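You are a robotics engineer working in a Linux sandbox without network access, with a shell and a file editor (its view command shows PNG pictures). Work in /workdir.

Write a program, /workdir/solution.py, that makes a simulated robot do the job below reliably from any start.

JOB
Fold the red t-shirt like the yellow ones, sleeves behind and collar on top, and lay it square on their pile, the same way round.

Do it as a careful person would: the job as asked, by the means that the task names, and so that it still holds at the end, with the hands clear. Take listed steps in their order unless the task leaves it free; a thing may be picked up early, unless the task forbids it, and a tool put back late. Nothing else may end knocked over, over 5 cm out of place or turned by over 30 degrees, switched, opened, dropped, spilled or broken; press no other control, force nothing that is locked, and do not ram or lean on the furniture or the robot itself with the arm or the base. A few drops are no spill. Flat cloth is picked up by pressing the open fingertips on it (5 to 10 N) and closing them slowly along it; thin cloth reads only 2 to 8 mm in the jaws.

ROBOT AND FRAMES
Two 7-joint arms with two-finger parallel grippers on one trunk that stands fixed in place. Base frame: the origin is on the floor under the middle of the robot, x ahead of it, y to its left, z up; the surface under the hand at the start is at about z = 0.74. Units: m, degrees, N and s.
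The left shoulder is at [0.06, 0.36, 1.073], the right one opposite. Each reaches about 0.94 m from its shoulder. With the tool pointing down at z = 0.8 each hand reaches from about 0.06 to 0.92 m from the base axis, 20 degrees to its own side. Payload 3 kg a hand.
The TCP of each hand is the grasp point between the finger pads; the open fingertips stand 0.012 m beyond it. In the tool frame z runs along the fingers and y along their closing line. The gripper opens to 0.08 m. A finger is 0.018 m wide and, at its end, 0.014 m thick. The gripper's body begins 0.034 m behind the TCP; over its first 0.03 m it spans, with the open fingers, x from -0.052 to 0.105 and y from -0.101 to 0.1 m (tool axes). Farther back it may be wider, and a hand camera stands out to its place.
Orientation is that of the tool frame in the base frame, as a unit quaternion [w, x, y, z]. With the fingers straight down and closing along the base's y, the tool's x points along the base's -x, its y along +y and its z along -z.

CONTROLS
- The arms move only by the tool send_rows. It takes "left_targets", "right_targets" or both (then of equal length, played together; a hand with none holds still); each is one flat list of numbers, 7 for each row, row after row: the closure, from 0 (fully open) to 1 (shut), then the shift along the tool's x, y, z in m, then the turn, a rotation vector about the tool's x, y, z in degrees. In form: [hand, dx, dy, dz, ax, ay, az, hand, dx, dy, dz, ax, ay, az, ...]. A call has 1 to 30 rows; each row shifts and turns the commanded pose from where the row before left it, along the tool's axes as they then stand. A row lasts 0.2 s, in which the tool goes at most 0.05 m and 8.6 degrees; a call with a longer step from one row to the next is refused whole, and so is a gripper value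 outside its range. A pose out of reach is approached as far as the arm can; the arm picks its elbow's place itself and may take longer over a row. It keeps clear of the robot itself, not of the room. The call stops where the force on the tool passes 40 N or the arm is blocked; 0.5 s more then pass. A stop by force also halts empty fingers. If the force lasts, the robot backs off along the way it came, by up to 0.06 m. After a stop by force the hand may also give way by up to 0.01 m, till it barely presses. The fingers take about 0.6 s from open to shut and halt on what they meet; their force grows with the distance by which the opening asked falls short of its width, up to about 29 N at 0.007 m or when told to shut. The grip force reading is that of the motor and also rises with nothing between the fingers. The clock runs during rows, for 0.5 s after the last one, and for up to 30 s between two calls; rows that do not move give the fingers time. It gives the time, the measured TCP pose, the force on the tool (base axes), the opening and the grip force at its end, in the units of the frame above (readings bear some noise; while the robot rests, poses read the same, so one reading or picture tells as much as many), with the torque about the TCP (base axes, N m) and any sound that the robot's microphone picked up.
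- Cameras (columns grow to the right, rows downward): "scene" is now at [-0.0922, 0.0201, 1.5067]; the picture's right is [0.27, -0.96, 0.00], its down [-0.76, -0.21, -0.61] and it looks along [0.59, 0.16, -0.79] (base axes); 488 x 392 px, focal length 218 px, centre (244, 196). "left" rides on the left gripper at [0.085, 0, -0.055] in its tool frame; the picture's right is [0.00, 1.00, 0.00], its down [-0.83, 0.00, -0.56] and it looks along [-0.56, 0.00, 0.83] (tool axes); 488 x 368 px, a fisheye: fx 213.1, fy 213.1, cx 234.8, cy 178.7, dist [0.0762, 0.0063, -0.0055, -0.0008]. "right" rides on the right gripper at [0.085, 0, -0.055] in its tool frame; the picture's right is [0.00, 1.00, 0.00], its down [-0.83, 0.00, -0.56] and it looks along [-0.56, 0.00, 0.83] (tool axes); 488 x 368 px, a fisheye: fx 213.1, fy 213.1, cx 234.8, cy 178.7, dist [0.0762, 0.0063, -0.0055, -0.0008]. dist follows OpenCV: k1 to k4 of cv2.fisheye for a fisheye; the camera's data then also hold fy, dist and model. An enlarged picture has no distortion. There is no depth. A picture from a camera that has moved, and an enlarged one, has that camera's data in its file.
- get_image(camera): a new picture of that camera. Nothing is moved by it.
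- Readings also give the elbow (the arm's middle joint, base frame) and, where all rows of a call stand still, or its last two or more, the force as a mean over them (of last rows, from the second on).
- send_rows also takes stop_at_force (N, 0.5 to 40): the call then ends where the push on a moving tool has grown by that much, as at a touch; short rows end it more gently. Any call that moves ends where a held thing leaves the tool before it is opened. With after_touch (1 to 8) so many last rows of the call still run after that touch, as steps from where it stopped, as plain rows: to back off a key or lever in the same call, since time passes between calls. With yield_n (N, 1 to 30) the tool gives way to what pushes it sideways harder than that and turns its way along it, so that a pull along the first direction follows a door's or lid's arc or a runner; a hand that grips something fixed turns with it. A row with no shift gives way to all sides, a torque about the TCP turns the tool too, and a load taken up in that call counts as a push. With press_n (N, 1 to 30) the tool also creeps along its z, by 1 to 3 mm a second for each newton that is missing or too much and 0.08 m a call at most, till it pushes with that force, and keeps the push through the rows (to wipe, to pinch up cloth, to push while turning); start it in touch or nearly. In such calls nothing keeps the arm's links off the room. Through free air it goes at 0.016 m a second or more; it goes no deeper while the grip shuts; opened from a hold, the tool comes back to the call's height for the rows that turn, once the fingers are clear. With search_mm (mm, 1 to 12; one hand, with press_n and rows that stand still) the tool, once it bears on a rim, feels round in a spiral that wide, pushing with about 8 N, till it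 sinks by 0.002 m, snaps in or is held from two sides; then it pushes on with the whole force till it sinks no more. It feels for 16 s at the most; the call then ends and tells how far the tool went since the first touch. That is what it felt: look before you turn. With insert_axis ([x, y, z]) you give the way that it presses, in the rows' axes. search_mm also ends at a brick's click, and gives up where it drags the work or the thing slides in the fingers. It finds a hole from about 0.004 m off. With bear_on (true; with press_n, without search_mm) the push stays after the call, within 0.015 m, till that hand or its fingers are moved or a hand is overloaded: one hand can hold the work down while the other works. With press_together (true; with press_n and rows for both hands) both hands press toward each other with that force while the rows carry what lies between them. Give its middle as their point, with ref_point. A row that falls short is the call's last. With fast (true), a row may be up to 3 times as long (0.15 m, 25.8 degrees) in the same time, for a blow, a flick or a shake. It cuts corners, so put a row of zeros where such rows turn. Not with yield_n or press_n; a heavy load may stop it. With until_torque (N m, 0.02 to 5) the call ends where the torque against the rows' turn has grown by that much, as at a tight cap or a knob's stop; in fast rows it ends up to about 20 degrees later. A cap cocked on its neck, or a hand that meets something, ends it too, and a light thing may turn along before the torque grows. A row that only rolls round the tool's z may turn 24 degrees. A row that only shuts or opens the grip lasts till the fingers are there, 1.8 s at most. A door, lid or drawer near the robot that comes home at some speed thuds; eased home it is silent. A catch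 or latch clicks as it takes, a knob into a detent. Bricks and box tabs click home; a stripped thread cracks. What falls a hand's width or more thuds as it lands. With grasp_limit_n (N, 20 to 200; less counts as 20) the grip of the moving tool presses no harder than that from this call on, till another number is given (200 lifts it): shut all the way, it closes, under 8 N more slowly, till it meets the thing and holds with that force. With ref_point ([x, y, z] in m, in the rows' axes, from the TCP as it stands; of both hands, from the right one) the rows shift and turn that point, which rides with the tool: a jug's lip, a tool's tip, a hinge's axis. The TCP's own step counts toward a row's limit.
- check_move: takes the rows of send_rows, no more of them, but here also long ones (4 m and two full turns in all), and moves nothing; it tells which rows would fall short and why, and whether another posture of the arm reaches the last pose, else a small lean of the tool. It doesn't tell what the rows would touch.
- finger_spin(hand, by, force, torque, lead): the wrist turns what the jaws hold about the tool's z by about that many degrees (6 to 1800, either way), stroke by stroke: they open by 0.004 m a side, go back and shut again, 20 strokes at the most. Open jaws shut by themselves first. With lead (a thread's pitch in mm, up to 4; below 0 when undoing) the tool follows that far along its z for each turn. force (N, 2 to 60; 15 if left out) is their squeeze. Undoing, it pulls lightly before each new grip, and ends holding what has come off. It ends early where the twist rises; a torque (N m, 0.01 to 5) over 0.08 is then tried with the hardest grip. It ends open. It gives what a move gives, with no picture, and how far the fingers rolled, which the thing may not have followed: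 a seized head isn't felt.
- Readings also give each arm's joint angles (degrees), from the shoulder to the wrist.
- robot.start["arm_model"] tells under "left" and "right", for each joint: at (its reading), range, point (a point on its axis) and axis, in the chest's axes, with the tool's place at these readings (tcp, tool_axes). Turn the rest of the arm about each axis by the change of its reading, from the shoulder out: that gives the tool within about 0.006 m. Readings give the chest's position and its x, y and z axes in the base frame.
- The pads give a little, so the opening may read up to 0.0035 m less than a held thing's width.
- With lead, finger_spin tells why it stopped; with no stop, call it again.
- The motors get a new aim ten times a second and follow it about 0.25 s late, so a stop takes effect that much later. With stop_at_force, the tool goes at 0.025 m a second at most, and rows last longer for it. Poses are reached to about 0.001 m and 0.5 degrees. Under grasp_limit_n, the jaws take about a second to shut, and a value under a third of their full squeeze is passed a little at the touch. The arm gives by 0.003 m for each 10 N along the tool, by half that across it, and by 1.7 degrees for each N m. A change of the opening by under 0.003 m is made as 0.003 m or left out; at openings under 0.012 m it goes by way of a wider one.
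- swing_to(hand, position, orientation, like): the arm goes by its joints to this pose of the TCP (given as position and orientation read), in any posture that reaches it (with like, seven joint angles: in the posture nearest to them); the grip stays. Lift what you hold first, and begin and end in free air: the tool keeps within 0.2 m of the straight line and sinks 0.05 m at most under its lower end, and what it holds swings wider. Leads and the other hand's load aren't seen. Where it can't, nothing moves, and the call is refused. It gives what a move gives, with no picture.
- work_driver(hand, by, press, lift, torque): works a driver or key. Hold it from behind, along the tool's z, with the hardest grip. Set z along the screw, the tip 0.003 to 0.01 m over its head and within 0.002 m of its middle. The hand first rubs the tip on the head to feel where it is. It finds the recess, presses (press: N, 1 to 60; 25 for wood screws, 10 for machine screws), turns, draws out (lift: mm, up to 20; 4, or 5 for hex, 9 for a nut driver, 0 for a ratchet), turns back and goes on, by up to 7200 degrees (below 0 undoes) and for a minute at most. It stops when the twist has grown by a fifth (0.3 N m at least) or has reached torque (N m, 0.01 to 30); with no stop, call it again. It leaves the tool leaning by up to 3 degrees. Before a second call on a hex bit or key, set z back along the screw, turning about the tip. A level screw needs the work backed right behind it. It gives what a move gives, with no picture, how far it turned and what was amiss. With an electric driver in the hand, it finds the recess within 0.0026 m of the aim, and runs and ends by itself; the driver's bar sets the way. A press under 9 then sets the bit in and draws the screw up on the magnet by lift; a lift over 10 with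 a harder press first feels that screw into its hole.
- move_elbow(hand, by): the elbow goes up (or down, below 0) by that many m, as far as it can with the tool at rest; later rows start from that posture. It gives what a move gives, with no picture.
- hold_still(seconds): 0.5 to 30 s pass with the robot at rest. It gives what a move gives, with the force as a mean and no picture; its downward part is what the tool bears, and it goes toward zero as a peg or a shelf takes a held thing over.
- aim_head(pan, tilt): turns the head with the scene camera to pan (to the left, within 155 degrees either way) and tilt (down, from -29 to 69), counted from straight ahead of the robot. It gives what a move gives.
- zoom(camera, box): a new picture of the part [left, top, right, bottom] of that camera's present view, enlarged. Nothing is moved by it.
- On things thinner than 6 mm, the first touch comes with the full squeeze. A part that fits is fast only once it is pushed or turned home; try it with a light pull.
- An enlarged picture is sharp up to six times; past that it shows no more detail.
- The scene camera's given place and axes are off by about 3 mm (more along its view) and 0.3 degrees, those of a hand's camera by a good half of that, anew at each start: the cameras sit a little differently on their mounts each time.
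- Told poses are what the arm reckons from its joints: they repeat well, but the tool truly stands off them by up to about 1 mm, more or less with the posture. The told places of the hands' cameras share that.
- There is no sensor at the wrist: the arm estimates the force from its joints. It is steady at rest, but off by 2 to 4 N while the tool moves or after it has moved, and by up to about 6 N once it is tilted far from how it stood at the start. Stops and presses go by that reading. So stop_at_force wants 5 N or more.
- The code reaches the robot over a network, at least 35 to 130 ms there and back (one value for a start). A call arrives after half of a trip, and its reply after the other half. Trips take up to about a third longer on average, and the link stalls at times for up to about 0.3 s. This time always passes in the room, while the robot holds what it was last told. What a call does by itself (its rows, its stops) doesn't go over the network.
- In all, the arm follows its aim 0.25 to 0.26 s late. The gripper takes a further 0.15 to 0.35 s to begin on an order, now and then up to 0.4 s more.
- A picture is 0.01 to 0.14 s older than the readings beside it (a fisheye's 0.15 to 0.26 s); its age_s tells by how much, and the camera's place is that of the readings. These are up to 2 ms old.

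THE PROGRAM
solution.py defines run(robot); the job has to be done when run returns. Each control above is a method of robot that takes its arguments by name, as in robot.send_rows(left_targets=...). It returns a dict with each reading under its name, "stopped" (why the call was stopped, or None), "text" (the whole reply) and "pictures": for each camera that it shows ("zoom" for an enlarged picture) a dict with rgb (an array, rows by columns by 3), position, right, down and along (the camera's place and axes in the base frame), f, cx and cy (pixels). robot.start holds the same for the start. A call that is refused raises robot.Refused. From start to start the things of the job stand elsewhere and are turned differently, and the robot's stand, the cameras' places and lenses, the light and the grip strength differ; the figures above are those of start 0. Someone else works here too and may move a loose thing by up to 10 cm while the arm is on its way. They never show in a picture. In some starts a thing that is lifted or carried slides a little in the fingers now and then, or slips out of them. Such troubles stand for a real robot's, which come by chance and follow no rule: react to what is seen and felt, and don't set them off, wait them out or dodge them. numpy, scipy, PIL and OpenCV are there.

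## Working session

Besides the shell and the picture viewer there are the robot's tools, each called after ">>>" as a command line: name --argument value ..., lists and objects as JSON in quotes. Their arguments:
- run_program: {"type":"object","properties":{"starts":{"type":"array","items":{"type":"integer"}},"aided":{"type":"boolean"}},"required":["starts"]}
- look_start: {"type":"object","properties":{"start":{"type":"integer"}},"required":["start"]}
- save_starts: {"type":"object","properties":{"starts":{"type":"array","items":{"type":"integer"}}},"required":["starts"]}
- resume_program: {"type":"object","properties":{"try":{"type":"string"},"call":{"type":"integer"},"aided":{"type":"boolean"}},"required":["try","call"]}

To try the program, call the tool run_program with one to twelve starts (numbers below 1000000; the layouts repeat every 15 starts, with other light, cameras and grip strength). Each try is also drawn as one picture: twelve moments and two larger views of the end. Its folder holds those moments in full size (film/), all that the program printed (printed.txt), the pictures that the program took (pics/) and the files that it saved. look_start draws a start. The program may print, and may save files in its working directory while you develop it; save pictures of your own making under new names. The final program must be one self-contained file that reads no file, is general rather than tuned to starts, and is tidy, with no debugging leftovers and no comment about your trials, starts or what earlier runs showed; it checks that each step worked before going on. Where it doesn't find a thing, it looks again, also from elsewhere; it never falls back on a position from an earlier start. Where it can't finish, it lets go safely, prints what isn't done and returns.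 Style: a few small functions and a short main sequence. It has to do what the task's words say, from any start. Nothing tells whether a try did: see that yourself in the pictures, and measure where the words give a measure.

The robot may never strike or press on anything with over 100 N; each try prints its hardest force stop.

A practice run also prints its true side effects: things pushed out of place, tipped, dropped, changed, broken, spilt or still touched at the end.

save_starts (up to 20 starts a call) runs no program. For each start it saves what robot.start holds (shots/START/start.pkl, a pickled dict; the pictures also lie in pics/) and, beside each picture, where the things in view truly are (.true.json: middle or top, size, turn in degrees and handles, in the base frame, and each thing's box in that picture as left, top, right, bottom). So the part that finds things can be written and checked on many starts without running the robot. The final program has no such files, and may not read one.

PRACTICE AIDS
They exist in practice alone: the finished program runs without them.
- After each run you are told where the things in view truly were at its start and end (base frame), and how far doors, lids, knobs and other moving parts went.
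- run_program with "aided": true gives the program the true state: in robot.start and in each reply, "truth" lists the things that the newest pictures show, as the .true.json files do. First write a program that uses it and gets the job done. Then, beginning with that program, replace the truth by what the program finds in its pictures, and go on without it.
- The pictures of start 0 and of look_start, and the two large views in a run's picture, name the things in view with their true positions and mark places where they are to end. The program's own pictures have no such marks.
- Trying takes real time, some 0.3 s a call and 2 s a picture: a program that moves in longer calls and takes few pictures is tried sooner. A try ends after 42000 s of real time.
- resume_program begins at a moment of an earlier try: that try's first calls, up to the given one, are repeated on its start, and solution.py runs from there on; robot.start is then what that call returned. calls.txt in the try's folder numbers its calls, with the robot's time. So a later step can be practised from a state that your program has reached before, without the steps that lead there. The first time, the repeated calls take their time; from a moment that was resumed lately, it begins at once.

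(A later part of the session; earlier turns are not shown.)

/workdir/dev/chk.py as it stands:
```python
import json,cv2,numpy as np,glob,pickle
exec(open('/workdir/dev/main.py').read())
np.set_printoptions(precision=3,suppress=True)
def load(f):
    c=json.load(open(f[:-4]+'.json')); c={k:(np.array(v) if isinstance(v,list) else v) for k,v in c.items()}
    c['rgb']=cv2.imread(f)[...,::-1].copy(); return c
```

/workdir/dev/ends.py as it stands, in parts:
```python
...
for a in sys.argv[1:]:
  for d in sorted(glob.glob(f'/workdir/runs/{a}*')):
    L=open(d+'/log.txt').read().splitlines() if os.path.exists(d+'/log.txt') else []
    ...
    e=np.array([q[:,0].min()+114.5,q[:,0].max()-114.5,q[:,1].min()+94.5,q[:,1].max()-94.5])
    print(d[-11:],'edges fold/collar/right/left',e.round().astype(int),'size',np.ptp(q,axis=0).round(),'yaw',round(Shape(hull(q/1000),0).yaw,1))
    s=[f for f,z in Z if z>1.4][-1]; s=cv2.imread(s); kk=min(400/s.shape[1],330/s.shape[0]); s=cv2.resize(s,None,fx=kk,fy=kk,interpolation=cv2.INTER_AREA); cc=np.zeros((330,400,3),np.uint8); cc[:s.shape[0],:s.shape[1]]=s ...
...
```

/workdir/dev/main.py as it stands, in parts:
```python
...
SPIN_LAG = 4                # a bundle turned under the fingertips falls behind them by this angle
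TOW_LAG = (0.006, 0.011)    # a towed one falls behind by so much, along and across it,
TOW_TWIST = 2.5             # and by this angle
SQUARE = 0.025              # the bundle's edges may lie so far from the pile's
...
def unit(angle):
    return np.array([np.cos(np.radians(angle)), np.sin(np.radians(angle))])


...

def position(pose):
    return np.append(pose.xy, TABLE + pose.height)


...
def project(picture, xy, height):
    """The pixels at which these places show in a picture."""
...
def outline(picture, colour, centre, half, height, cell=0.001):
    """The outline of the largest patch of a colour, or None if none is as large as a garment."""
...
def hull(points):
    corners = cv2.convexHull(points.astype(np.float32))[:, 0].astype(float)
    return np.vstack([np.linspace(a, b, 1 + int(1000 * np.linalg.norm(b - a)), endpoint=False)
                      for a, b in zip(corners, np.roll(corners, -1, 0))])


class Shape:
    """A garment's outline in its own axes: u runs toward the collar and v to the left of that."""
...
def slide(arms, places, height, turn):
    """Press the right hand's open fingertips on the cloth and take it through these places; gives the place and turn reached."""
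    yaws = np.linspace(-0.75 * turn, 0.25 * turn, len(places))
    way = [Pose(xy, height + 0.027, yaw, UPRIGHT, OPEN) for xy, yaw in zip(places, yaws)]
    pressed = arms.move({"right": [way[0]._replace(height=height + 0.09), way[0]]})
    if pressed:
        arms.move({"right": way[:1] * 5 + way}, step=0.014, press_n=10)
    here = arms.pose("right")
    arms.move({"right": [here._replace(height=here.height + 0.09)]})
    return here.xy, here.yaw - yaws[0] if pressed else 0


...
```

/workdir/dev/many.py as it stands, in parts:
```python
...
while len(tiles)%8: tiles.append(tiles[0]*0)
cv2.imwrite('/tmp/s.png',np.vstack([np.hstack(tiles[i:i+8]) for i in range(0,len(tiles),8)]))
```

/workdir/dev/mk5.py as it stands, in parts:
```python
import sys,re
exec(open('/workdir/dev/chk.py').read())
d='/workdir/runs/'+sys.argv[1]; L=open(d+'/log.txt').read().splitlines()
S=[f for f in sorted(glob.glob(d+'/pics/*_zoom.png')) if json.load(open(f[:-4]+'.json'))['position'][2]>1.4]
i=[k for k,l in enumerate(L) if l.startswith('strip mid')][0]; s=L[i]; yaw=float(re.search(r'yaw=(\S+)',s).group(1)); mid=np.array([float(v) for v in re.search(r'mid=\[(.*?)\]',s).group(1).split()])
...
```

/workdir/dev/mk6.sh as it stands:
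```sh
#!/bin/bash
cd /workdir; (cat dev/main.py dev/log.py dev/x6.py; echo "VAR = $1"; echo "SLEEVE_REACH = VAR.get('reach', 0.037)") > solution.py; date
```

```bash
cd /workdir && sed -n 315,356p dev/main.py && python3 - <<'E'
import re
p='dev/main.py'; s=open(p).read()
s=s.replace('''TOW_LAG = (0.006, 0.011)    # a towed one falls behind by so much, along and across it,
TOW_TWIST = 2.5             # and by this angle''','''TOW_LAG = (0.005, 0.011)    # a towed one falls behind by so much, along and across it,
TOW_TWIST = 1.5             # and by this angle''')
s=s.replace('''    """Press the right hand's open fingertips on the cloth and take it through these places; gives the place and turn reached."""''','''    """Press the right hand's open fingertips on the cloth and take it through these places.

    Gives the place and the turn that the hand reached.
    """''')
open(p,'w').write(s)
E
cp dev/main.py solution.py && python3 dev/fake.py 0 1 2 3 4 5 6 7 8 9 10 11 12 13 14 2>&1 | tail -30; cat runs/034_start97/printed.txt; tail -5 runs/034_start97/calls.txt | cut -c1-200; ls runs/034_start97/film runs/034_start97/pics | head -80
```

```text
def by_collar(points):
    """The shape of a garment whose collar shows in its outline."""
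    return max((Shape(points, about) for about in (0, 90, 180, -90)), key=Shape.notch)


def edge_shift(picture, shape, xy, height, half, slack=0.025):
    """How far a hand's camera shows the cloth near xy to lie from its outline; None if it doesn't fit."""
    red, seen = plan_view(picture, "red", xy, half, height)
    ignored = cv2.dilate(plan_view(picture, "yellow", xy, half, height)[0].astype(np.uint8), np.ones((7, 7), np.uint8))
    votes = np.where(red, 1, -1) * (seen & (ignored == 0))
    expected = np.full(np.add(red.shape, round(2000 * slack)), -1, np.float32)
    cv2.fillPoly(expected, [np.round((shape.points - xy + half + slack) * 1000).astype(np.int32)], 1)
    fits = cv2.matchTemplate(expected, votes.astype(np.float32), cv2.TM_CCORR) / max(np.count_nonzero(votes), 1)
    ticks = slack - np.arange(len(fits)) / 1000
    shifts = np.dstack(np.meshgrid(ticks, ticks)).reshape(-1, 2)
    best = np.argmax(fits.ravel() - 0.1 / half ** 2 * (shifts ** 2).sum(1))
    return shifts[best] if fits.flat[best] > 0.8 and abs(shifts[best]).max() < slack - 0.002 else None


def see_pile(arms, xy, height):
    """The pile's shape; its rounded edges are widest a little below its top."""
    return by_collar(look_down(arms, xy, "yellow", height - 0.01))


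def survey_pile(arms):
    """Feel how high the pile is, and see its shape from above."""
    xy = find(arms, "yellow", 0.03).mean(0)
    for _ in range(3):
        xy = look_down(arms, xy, "yellow", 0.03).mean(0)
        above = Pose(xy, 0.105, 0, easy_lean("right", xy, 0), 0.03)
        arms.move({"right": [above]})
        arms.move({"right": [above._replace(height=FINGERTIP)]}, step=0.0015, stop_at_force=6)
        height = arms.pose("right").height - FINGERTIP
        arms.move({"right": [above]})
        pile = see_pile(arms, xy, height)
        if 0.008 < height < 0.085 and np.linalg.norm(pile.middle - xy) < 0.05:
            return pile, height
    raise NotDone("the top of the pile was not felt")


# ---------------------------------------------------------------- handling cloth

== 0 time 116 calls 76 stage 4 1X-gap:0.12 2X-gap:0.14 2r-open:0.78 3r-open:0.78 end off [-0.006 -0.01 ] 1.6
== 1 time 114 calls 75 stage 4 0X-gap:0.13 1X-gap:0.15 end off [-0.003 -0.01 ] 2.3
== 2 time 114 calls 75 stage 4 0X-gap:0.15 1X-gap:0.12 2X-gap:0.14 end off [-0.003 -0.01 ] 1.5
== 3 time 115 calls 76 stage 4 1X-gap:0.12 2X-gap:0.15 end off [-0.003 -0.01 ] 1.5
== 4 time 116 calls 76 stage 4 0X-gap:0.11 1X-gap:0.13 end off [-0.002 -0.011] 1.4
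== 5 time 115 calls 75 stage 4 1X-gap:0.13 2X-gap:0.15 end off [-0.002 -0.011] 1.4
== 6 time 124 calls 82 stage 4 0X-gap:0.15 1X-gap:0.10 2X-gap:0.13 end off [-0.001 -0.011] 2.0
== 7 time 116 calls 76 stage 4 1X-gap:0.08 2X-gap:0.10 2r-open:0.77 end off [ 0.001 -0.012] 1.8
== 8 time 114 calls 75 stage 4 1X-gap:0.13 end off [ 0.002 -0.012] 1.6
== 9 time 113 calls 75 stage 4 1X-gap:0.13 2X-gap:0.14 end off [ 0.001 -0.012] 1.6
== 10 time 116 calls 76 stage 4 0X-gap:0.13 1X-gap:0.15 3r-shut:0.33 3r-open:0.32 end off [-0.009 -0.007] 2.7
== 11 time 119 calls 76 stage 4 0X-gap:0.12 1X-gap:0.14 end off [-0.009 -0.006] 2.6
== 12 time 125 calls 82 stage 4 0X-gap:0.11 1X-gap:0.11 2X-gap:0.13 end off [-0.002 -0.011] 1.6
== 13 time 115 calls 75 stage 4  end off [-0.001 -0.012] 1.5
== 14 time 116 calls 76 stage 4 0X-gap:0.14 3r-open:0.78 end off [-0.007 -0.008] 1.6
83 146.0 s zoom
84 146.1 s get_image
85 147.8 s send_rows
86 149.6 s send_rows
87 149.7 s zoom
runs/034_start97/film:
00_0s.png
01_11s.png
02_33s.png
03_48s.png
04_54s.png
05_75s.png
06_75s.png
07_87s.png
08_106s.png
09_116s.png
10_137s.png
11_150s.png

runs/034_start97/pics:
000_left.json
000_left.png
000_right.json
000_right.png
000_scene.json
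000_scene.png
001_scene.json
001_scene.png
002_zoom.json
002_zoom.png
004_right.json
004_right.png
005_zoom.json
005_zoom.png
012_right.json
012_right.png
013_zoom.json
013_zoom.png
017_scene.json
017_scene.png
018_zoom.json
018_zoom.png
020_left.json
020_left.png
021_right.json
021_right.png
031_scene.json
031_scene.png
032_zoom.json
032_zoom.png
034_right.json
034_right.png
035_left.json
035_left.png
046_scene.json
046_scene.png
047_zoom.json
047_zoom.png
048_scene.json
048_scene.png
050_left.json
050_left.png
051_right.json
051_right.png
055_zoom.json
055_zoom.png
056_zoom.json
056_zoom.png
059_scene.json
059_scene.png
060_zoom.json
060_zoom.png
067_scene.json
067_scene.png
068_zoom.json
068_zoom.png
070_right.json
070_right.png
071_zoom.json
071_zoom.png
072_right.json
072_right.png
074_right.json
074_right.png
075_zoom.json
```

>>> run_program --starts '[1005,1006,1007,1008,1009,1010,1011,1012,1013,1014,1015,1016]'

```text
start 1005: the program ran to its end; ended at 142 s after 83 calls; force stops 0; side effects: none; picture: runs/035_start1005/film.png
truly, at the start (base frame, m): small red t-shirt middle [0.537, 0.089, 0.742], its own corners (two of the hem, then the upper outer ends) [[0.328, -0.105, 0.742], [0.287, 0.225, 0.742], [0.62, 0.353, 0.743], [0.682, -0.147, 0.743]], the middle of its top edge [0.738, 0.114, 0.742], 100% lying open; folded yellow t-shirt middle [0.556, -0.371, 0.771], turned -105.0 degrees; folded yellow t-shirt middle [0.566, -0.371, 0.75], turned -107.0 degrees
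truly, at the end (base frame, m): small red t-shirt middle [0.547, -0.371, 0.794], its own corners (two of the hem, then the upper outer ends) [[0.645, -0.383, 0.791], [0.618, -0.412, 0.791], [0.585, -0.333, 0.797], [0.576, -0.376, 0.787]], the middle of its top edge [0.65, -0.399, 0.789], 26% lying open; folded yellow t-shirt middle [0.556, -0.371, 0.771], turned -105.0 degrees; folded yellow t-shirt middle [0.565, -0.371, 0.75], turned -107.0 degrees
truly, parts that move: small spray bottle trigger turns from 0 (shut) to 20 (open) degrees: -0 at the start, -0 to -0 on the way, -0 at the end

start 1006: the program ran to its end; ended at 137 s after 75 calls; force stops 0; side effects: none; picture: runs/035_start1006/film.png
truly, at the start (base frame, m): small red t-shirt middle [0.494, 0.025, 0.742], its own corners (two of the hem, then the upper outer ends) [[0.241, -0.106, 0.742], [0.289, 0.223, 0.742], [0.644, 0.258, 0.743], [0.571, -0.241, 0.743]], the middle of its top edge [0.695, -0.004, 0.742], 100% lying open; folded yellow t-shirt middle [0.403, -0.41, 0.771], turned -74.0 degrees; folded yellow t-shirt middle [0.413, -0.398, 0.75], turned -77.0 degrees
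truly, at the end (base frame, m): small red t-shirt middle [0.385, -0.415, 0.794], its own corners (two of the hem, then the upper outer ends) [[0.467, -0.369, 0.792], [0.463, -0.405, 0.791], [0.386, -0.349, 0.798], [0.415, -0.444, 0.791]], the middle of its top edge [0.492, -0.371, 0.783], 27% lying open; folded yellow t-shirt middle [0.403, -0.41, 0.771], turned -74.0 degrees; folded yellow t-shirt middle [0.413, -0.398, 0.75], turned -77.0 degrees

start 1007: the program ran to its end; ended at 139 s after 76 calls; force stops 0; side effects: none; picture: runs/035_start1007/film.png
truly, at the start (base frame, m): small red t-shirt middle [0.553, -0.068, 0.742], its own corners (two of the hem, then the upper outer ends) [[0.325, -0.238, 0.742], [0.319, 0.095, 0.742], [0.663, 0.187, 0.743], [0.672, -0.318, 0.743]], the middle of its top edge [0.756, -0.064, 0.742], 100% lying open; folded yellow t-shirt middle [0.497, -0.513, 0.771], turned -85.0 degrees; folded yellow t-shirt middle [0.509, -0.505, 0.75], turned -87.0 degrees
truly, at the end (base frame, m): small red t-shirt middle [0.485, -0.511, 0.794], its own corners (two of the hem, then the upper outer ends) [[0.574, -0.475, 0.792], [0.566, -0.528, 0.788], [0.506, -0.444, 0.795], [0.491, -0.471, 0.791]], the middle of its top edge [0.602, -0.499, 0.783], 27% lying open; folded yellow t-shirt middle [0.497, -0.513, 0.771], turned -85.0 degrees; folded yellow t-shirt middle [0.509, -0.505, 0.75], turned -87.0 degrees
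truly, parts that move: small spray bottle trigger turns from 0 (shut) to 20 (open) degrees: -0 at the start, -0 to -0 on the way, -0 at the end

start 1008: the program ran to its end; ended at 140 s after 76 calls; force stops 0; side effects: none; picture: runs/035_start1008/film.png
truly, at the start (base frame, m): small red t-shirt middle [0.502, 0.029, 0.742], its own corners (two of the hem, then the upper outer ends) [[0.297, -0.17, 0.742], [0.249, 0.16, 0.742], [0.579, 0.296, 0.743], [0.653, -0.204, 0.743]], the middle of its top edge [0.703, 0.059, 0.742], 100% lying open; folded yellow t-shirt middle [0.522, -0.341, 0.771], turned -80.0 degrees; folded yellow t-shirt middle [0.532, -0.329, 0.75], turned -82.0 degrees
truly, at the end (base frame, m): small red t-shirt middle [0.512, -0.344, 0.794], its own corners (two of the hem, then the upper outer ends) [[0.594, -0.309, 0.796], [0.6, -0.361, 0.79], [0.526, -0.273, 0.806], [0.544, -0.382, 0.79]], the middle of its top edge [0.626, -0.335, 0.783], 27% lying open; folded yellow t-shirt middle [0.522, -0.341, 0.771], turned -80.0 degrees; folded yellow t-shirt middle [0.532, -0.329, 0.75], turned -82.0 degrees
truly, parts that move: small spray bottle trigger turns from 0 (shut) to 20 (open) degrees: -0 at the start, -0 to -0 on the way, -0 at the end

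start 1009: the program ran to its end; ended at 145 s after 76 calls; force stops 0; side effects: none; picture: runs/035_start1009/film.png
truly, at the start (base frame, m): small red t-shirt middle [0.522, 0.0, 0.742], its own corners (two of the hem, then the upper outer ends) [[0.264, -0.121, 0.742], [0.325, 0.206, 0.742], [0.681, 0.227, 0.743], [0.589, -0.269, 0.743]], the middle of its top edge [0.721, -0.037, 0.742], 100% lying open; folded yellow t-shirt middle [0.432, -0.544, 0.771], turned -83.0 degrees; folded yellow t-shirt middle [0.443, -0.534, 0.75], turned -86.0 degrees
truly, at the end (base frame, m): small red t-shirt middle [0.42, -0.543, 0.795], its own corners (two of the hem, then the upper outer ends) [[0.506, -0.523, 0.795], [0.503, -0.567, 0.79], [0.437, -0.478, 0.807], [0.424, -0.489, 0.791]], the middle of its top edge [0.535, -0.54, 0.783], 27% lying open; folded yellow t-shirt middle [0.432, -0.544, 0.771], turned -83.0 degrees; folded yellow t-shirt middle [0.443, -0.534, 0.75], turned -86.0 degrees

start 1010: the program ran to its end; ended at 136 s after 76 calls; force stops 0; side effects: none; picture: runs/035_start1010/film.png
truly, at the start (base frame, m): small red t-shirt middle [0.526, -0.022, 0.742], its own corners (two of the hem, then the upper outer ends) [[0.31, -0.209, 0.742], [0.281, 0.123, 0.742], [0.618, 0.239, 0.743], [0.663, -0.263, 0.743]], the middle of its top edge [0.728, -0.004, 0.742], 100% lying open; folded yellow t-shirt middle [0.569, -0.475, 0.771], turned -80.0 degrees; folded yellow t-shirt middle [0.58, -0.463, 0.75], turned -83.0 degrees
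truly, at the end (base frame, m): small red t-shirt middle [0.557, -0.476, 0.794], its own corners (two of the hem, then the upper outer ends) [[0.641, -0.44, 0.791], [0.641, -0.498, 0.789], [0.59, -0.432, 0.801], [0.583, -0.487, 0.786]], the middle of its top edge [0.671, -0.456, 0.783], 27% lying open; folded yellow t-shirt middle [0.569, -0.475, 0.771], turned -80.0 degrees; folded yellow t-shirt middle [0.58, -0.463, 0.75], turned -83.0 degrees; small spray bottle trigger middle [0.915, -0.631, 0.92], turned to -0.0 degrees (shut 0.0, open 20.0)
truly, parts that move: small spray bottle trigger turns from 0 (shut) to 20 (open) degrees: -0 at the start, -0 to -0 on the way, -0 at the end

start 1011: the program ran to its end; ended at 138 s after 75 calls; force stops 0; side effects: none; picture: runs/035_start1011/film.png
truly, at the start (base frame, m): small red t-shirt middle [0.565, 0.046, 0.742], its own corners (two of the hem, then the upper outer ends) [[0.357, -0.149, 0.742], [0.314, 0.182, 0.742], [0.647, 0.311, 0.743], [0.711, -0.19, 0.743]], the middle of its top edge [0.766, 0.072, 0.742], 100% lying open; folded yellow t-shirt middle [0.403, -0.434, 0.771], turned -78.0 degrees; folded yellow t-shirt middle [0.413, -0.422, 0.75], turned -80.0 degrees
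truly, at the end (base frame, m): small red t-shirt middle [0.392, -0.44, 0.794], its own corners (two of the hem, then the upper outer ends) [[0.479, -0.395, 0.792], [0.475, -0.446, 0.788], [0.403, -0.366, 0.797], [0.428, -0.485, 0.798]], the middle of its top edge [0.507, -0.421, 0.783], 27% lying open; folded yellow t-shirt middle [0.403, -0.434, 0.771], turned -78.0 degrees; folded yellow t-shirt middle [0.413, -0.422, 0.75], turned -80.0 degrees; small spray bottle trigger middle [0.915, -0.631, 0.92], turned to -0.0 degrees (shut 0.0, open 20.0)
truly, parts that move: small spray bottle trigger turns from 0 (shut) to 20 (open) degrees: -0 at the start, -0 to -0 on the way, -0 at the end

start 1012: the program ran to its end; ended at 134 s after 76 calls; force stops 0; side effects: none; picture: runs/035_start1012/film.png
truly, at the start (base frame, m): small red t-shirt middle [0.547, -0.022, 0.742], its own corners (two of the hem, then the upper outer ends) [[0.4, -0.267, 0.742], [0.268, 0.038, 0.742], [0.552, 0.255, 0.743], [0.752, -0.208, 0.743]], the middle of its top edge [0.733, 0.058, 0.742], 100% lying open; folded yellow t-shirt middle [0.44, -0.491, 0.771], turned -66.0 degrees; folded yellow t-shirt middle [0.447, -0.485, 0.75], turned -68.0 degrees
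truly, at the end (base frame, m): small red t-shirt middle [0.428, -0.498, 0.794], its own corners (two of the hem, then the upper outer ends) [[0.503, -0.449, 0.792], [0.522, -0.482, 0.791], [0.418, -0.433, 0.798], [0.48, -0.534, 0.791]], the middle of its top edge [0.531, -0.455, 0.785], 27% lying open; folded yellow t-shirt middle [0.44, -0.491, 0.771], turned -66.0 degrees; folded yellow t-shirt middle [0.447, -0.485, 0.75], turned -68.0 degrees

start 1013: the program ran to its end; ended at 142 s after 75 calls; force stops 0; side effects: none; picture: runs/035_start1013/film.png
truly, at the start (base frame, m): small red t-shirt middle [0.505, 0.008, 0.742], its own corners (two of the hem, then the upper outer ends) [[0.294, -0.184, 0.742], [0.256, 0.147, 0.742], [0.591, 0.272, 0.743], [0.648, -0.23, 0.743]], the middle of its top edge [0.707, 0.031, 0.742], 100% lying open; folded yellow t-shirt middle [0.409, -0.464, 0.771], turned -65.0 degrees; folded yellow t-shirt middle [0.416, -0.459, 0.75], turned -67.0 degrees
truly, at the end (base frame, m): small red t-shirt middle [0.402, -0.469, 0.795], its own corners (two of the hem, then the upper outer ends) [[0.478, -0.412, 0.797], [0.496, -0.464, 0.798], [0.395, -0.401, 0.802], [0.41, -0.448, 0.787]], the middle of its top edge [0.504, -0.436, 0.783], 26% lying open; folded yellow t-shirt middle [0.409, -0.464, 0.771], turned -65.0 degrees; folded yellow t-shirt middle [0.416, -0.459, 0.75], turned -67.0 degrees
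truly, parts that move: small spray bottle trigger turns from 0 (shut) to 20 (open) degrees: -0 at the start, -0 to -0 on the way, -0 at the end

start 1014: the program ran to its end; ended at 132 s after 75 calls; force stops 0; side effects: none; picture: runs/035_start1014/film.png
truly, at the start (base frame, m): small red t-shirt middle [0.536, -0.095, 0.742], its own corners (two of the hem, then the upper outer ends) [[0.307, -0.265, 0.742], [0.302, 0.068, 0.742], [0.647, 0.159, 0.743], [0.655, -0.345, 0.743]], the middle of its top edge [0.739, -0.092, 0.742], 100% lying open; folded yellow t-shirt middle [0.455, -0.49, 0.771], turned -66.0 degrees; folded yellow t-shirt middle [0.462, -0.483, 0.75], turned -68.0 degrees
truly, at the end (base frame, m): small red t-shirt middle [0.448, -0.499, 0.793], its own corners (two of the hem, then the upper outer ends) [[0.523, -0.438, 0.791], [0.526, -0.49, 0.788], [0.452, -0.428, 0.795], [0.498, -0.527, 0.794]], the middle of its top edge [0.559, -0.455, 0.783], 28% lying open; folded yellow t-shirt middle [0.455, -0.49, 0.771], turned -66.0 degrees; folded yellow t-shirt middle [0.462, -0.483, 0.75], turned -68.0 degrees

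start 1015: the program ran to its end; ended at 145 s after 76 calls; force stops 0; side effects: none; picture: runs/035_start1015/film.png
truly, at the start (base frame, m): small red t-shirt middle [0.539, -0.004, 0.742], its own corners (two of the hem, then the upper outer ends) [[0.301, -0.16, 0.742], [0.315, 0.172, 0.742], [0.665, 0.243, 0.743], [0.643, -0.261, 0.743]], the middle of its top edge [0.742, -0.013, 0.742], 100% lying open; folded yellow t-shirt middle [0.395, -0.374, 0.771], turned -108.0 degrees; folded yellow t-shirt middle [0.404, -0.372, 0.75], turned -111.0 degrees
truly, at the end (base frame, m): small red t-shirt middle [0.384, -0.369, 0.794], its own corners (two of the hem, then the upper outer ends) [[0.474, -0.379, 0.794], [0.467, -0.418, 0.792], [0.425, -0.331, 0.797], [0.4, -0.43, 0.791]], the middle of its top edge [0.488, -0.401, 0.786], 26% lying open; folded yellow t-shirt middle [0.395, -0.374, 0.771], turned -108.0 degrees; folded yellow t-shirt middle [0.404, -0.372, 0.75], turned -111.0 degrees
truly, parts that move: small spray bottle trigger turns from 0 (shut) to 20 (open) degrees: -0 at the start, -0 to -0 on the way, -0 at the end

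start 1016: the program ran to its end; ended at 144 s after 76 calls; force stops 0; side effects: none; picture: runs/035_start1016/film.png
truly, at the start (base frame, m): small red t-shirt middle [0.506, 0.029, 0.742], its own corners (two of the hem, then the upper outer ends) [[0.253, -0.102, 0.742], [0.301, 0.228, 0.742], [0.656, 0.262, 0.743], [0.583, -0.237, 0.743]], the middle of its top edge [0.707, 0.0, 0.742], 100% lying open; folded yellow t-shirt middle [0.439, -0.442, 0.771], turned -121.0 degrees; folded yellow t-shirt middle [0.448, -0.44, 0.75], turned -124.0 degrees
truly, at the end (base frame, m): small red t-shirt middle [0.425, -0.432, 0.794], its own corners (two of the hem, then the upper outer ends) [[0.508, -0.462, 0.791], [0.476, -0.502, 0.79], [0.477, -0.393, 0.796], [0.446, -0.45, 0.786]], the middle of its top edge [0.521, -0.499, 0.783], 28% lying open; folded yellow t-shirt middle [0.439, -0.442, 0.771], turned -121.0 degrees; folded yellow t-shirt middle [0.448, -0.44, 0.75], turned -124.0 degrees
truly, parts that move: small spray bottle trigger turns from 0 (shut) to 20 (open) degrees: -0 at the start, -0 to -0 on the way, -0 at the end
```

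```bash
cd /workdir && cmp solution.py dev/main.py && cat runs/035_*/printed.txt | head; cat > dev/ends2.py <<'E'
"""Unaided tries: top view of the end state in the top yellow shirt's frame, with extents."""
import sys,glob,json,cv2,numpy as np,os
exec(open('/workdir/dev/chk.py').read())
Y=[(.556,-.371,-15),(.403,-.410,16),(.497,-.513,5),(.522,-.341,10),(.432,-.544,7),(.569,-.475,10),(.403,-.434,12),(.440,-.491,24),(.409,-.464,25),(.455,-.490,24),(.395,-.374,-18),(.439,-.442,-31),(.431,-.437,11),(.463,-.485,12),(.565,-.439,-21)]
def zs(d):
    fs=sorted(glob.glob(d+'/pics/*_zoom.png')); return [(f,json.load(open(f[:-4]+'.json'))['position'][2]) for f in fs]
ims=[]; big=[]
for a in sys.argv[1:]:
  for d in sorted(glob.glob(f'/workdir/runs/{a}*')):
    n=int(d.split('start')[-1]); x,y,yaw=Y[n%15]; c=np.array([x,y]); M=np.array([unit(yaw),unit(yaw+90)])
    f=[f for f,z in zs(d) if 0.97<z<1.4][-1]; P=load(f)
    t=np.arange(0.16,-0.16,-0.0008); U,V=np.meshgrid(t,t,indexing='ij'); xy=c+np.dstack([U,V])@M
    px=project(P,xy,0.05).astype(np.float32); im=cv2.remap(P['rgb'],px,None,cv2.INTER_LINEAR)[...,::-1].copy()
    im=np.clip(im*(150/np.percentile(im[...,2],60)),0,255).astype(np.uint8)
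    k=lambda u,v:(int((0.16-v)/0.0008),int((0.16-u)/0.0008))
    cv2.rectangle(im,k(.1145,.0945),k(-.1145,-.0945),(255,255,255),1); cv2.putText(im,str(n),(4,16),0,0.55,(255,255,255),1); ims.append(im)
    q=1000*(outline(P,'red',c,0.2,0.05)-c)@M.T
    e=np.array([q[:,0].min()+114.5,q[:,0].max()-114.5,q[:,1].min()+94.5,q[:,1].max()-94.5])
    print(n,'edges fold/collar/right/left',e.round().astype(int),'size',np.ptp(q,axis=0).round(),'yaw',round(Shape(hull(q/1000),0).yaw,1),'| printed:',open(d+'/printed.txt').read().strip()[:80])
def sheet(ims,out,cols=4):
    while len(ims)%cols: ims.append(np.zeros_like(ims[0]))
    cv2.imwrite(out,np.vstack([np.hstack(ims[i:i+cols]) for i in range(0,len(ims),cols)]))
sheet(ims,'/tmp/s.png')
E
python3 dev/ends2.py 035
```

```text
1005 edges fold/collar/right/left [-2  0 -1 -3] size [231. 187.] yaw -2.4 | printed: 
1006 edges fold/collar/right/left [-8 -6 -6  2] size [231. 197.] yaw 4.8 | printed: 
1007 edges fold/collar/right/left [-1  1  2  7] size [232. 194.] yaw 0.4 | printed: 
1008 edges fold/collar/right/left [-2  1 -4  0] size [232. 194.] yaw -3.6 | printed: 
1009 edges fold/collar/right/left [-3  0 -1 -4] size [232. 186.] yaw -3.4 | printed: 
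1010 edges fold/collar/right/left [1 2 0 3] size [230. 192.] yaw -1.0 | printed: 
1011 edges fold/collar/right/left [-4 -5 -8 -4] size [228. 193.] yaw -1.9 | printed: 
1012 edges fold/collar/right/left [-4 -4  0  2] size [229. 191.] yaw 0.2 | printed: 
1013 edges fold/collar/right/left [0 2 0 0] size [231. 188.] yaw -3.2 | printed: 
1014 edges fold/collar/right/left [ -3   5 -11   0] size [237. 200.] yaw -2.6 | printed: 
1015 edges fold/collar/right/left [ 1 -7  6  2] size [221. 185.] yaw 1.2 | printed: 
1016 edges fold/collar/right/left [-6  0  1  8] size [234. 196.] yaw -3.0 | printed: 
```

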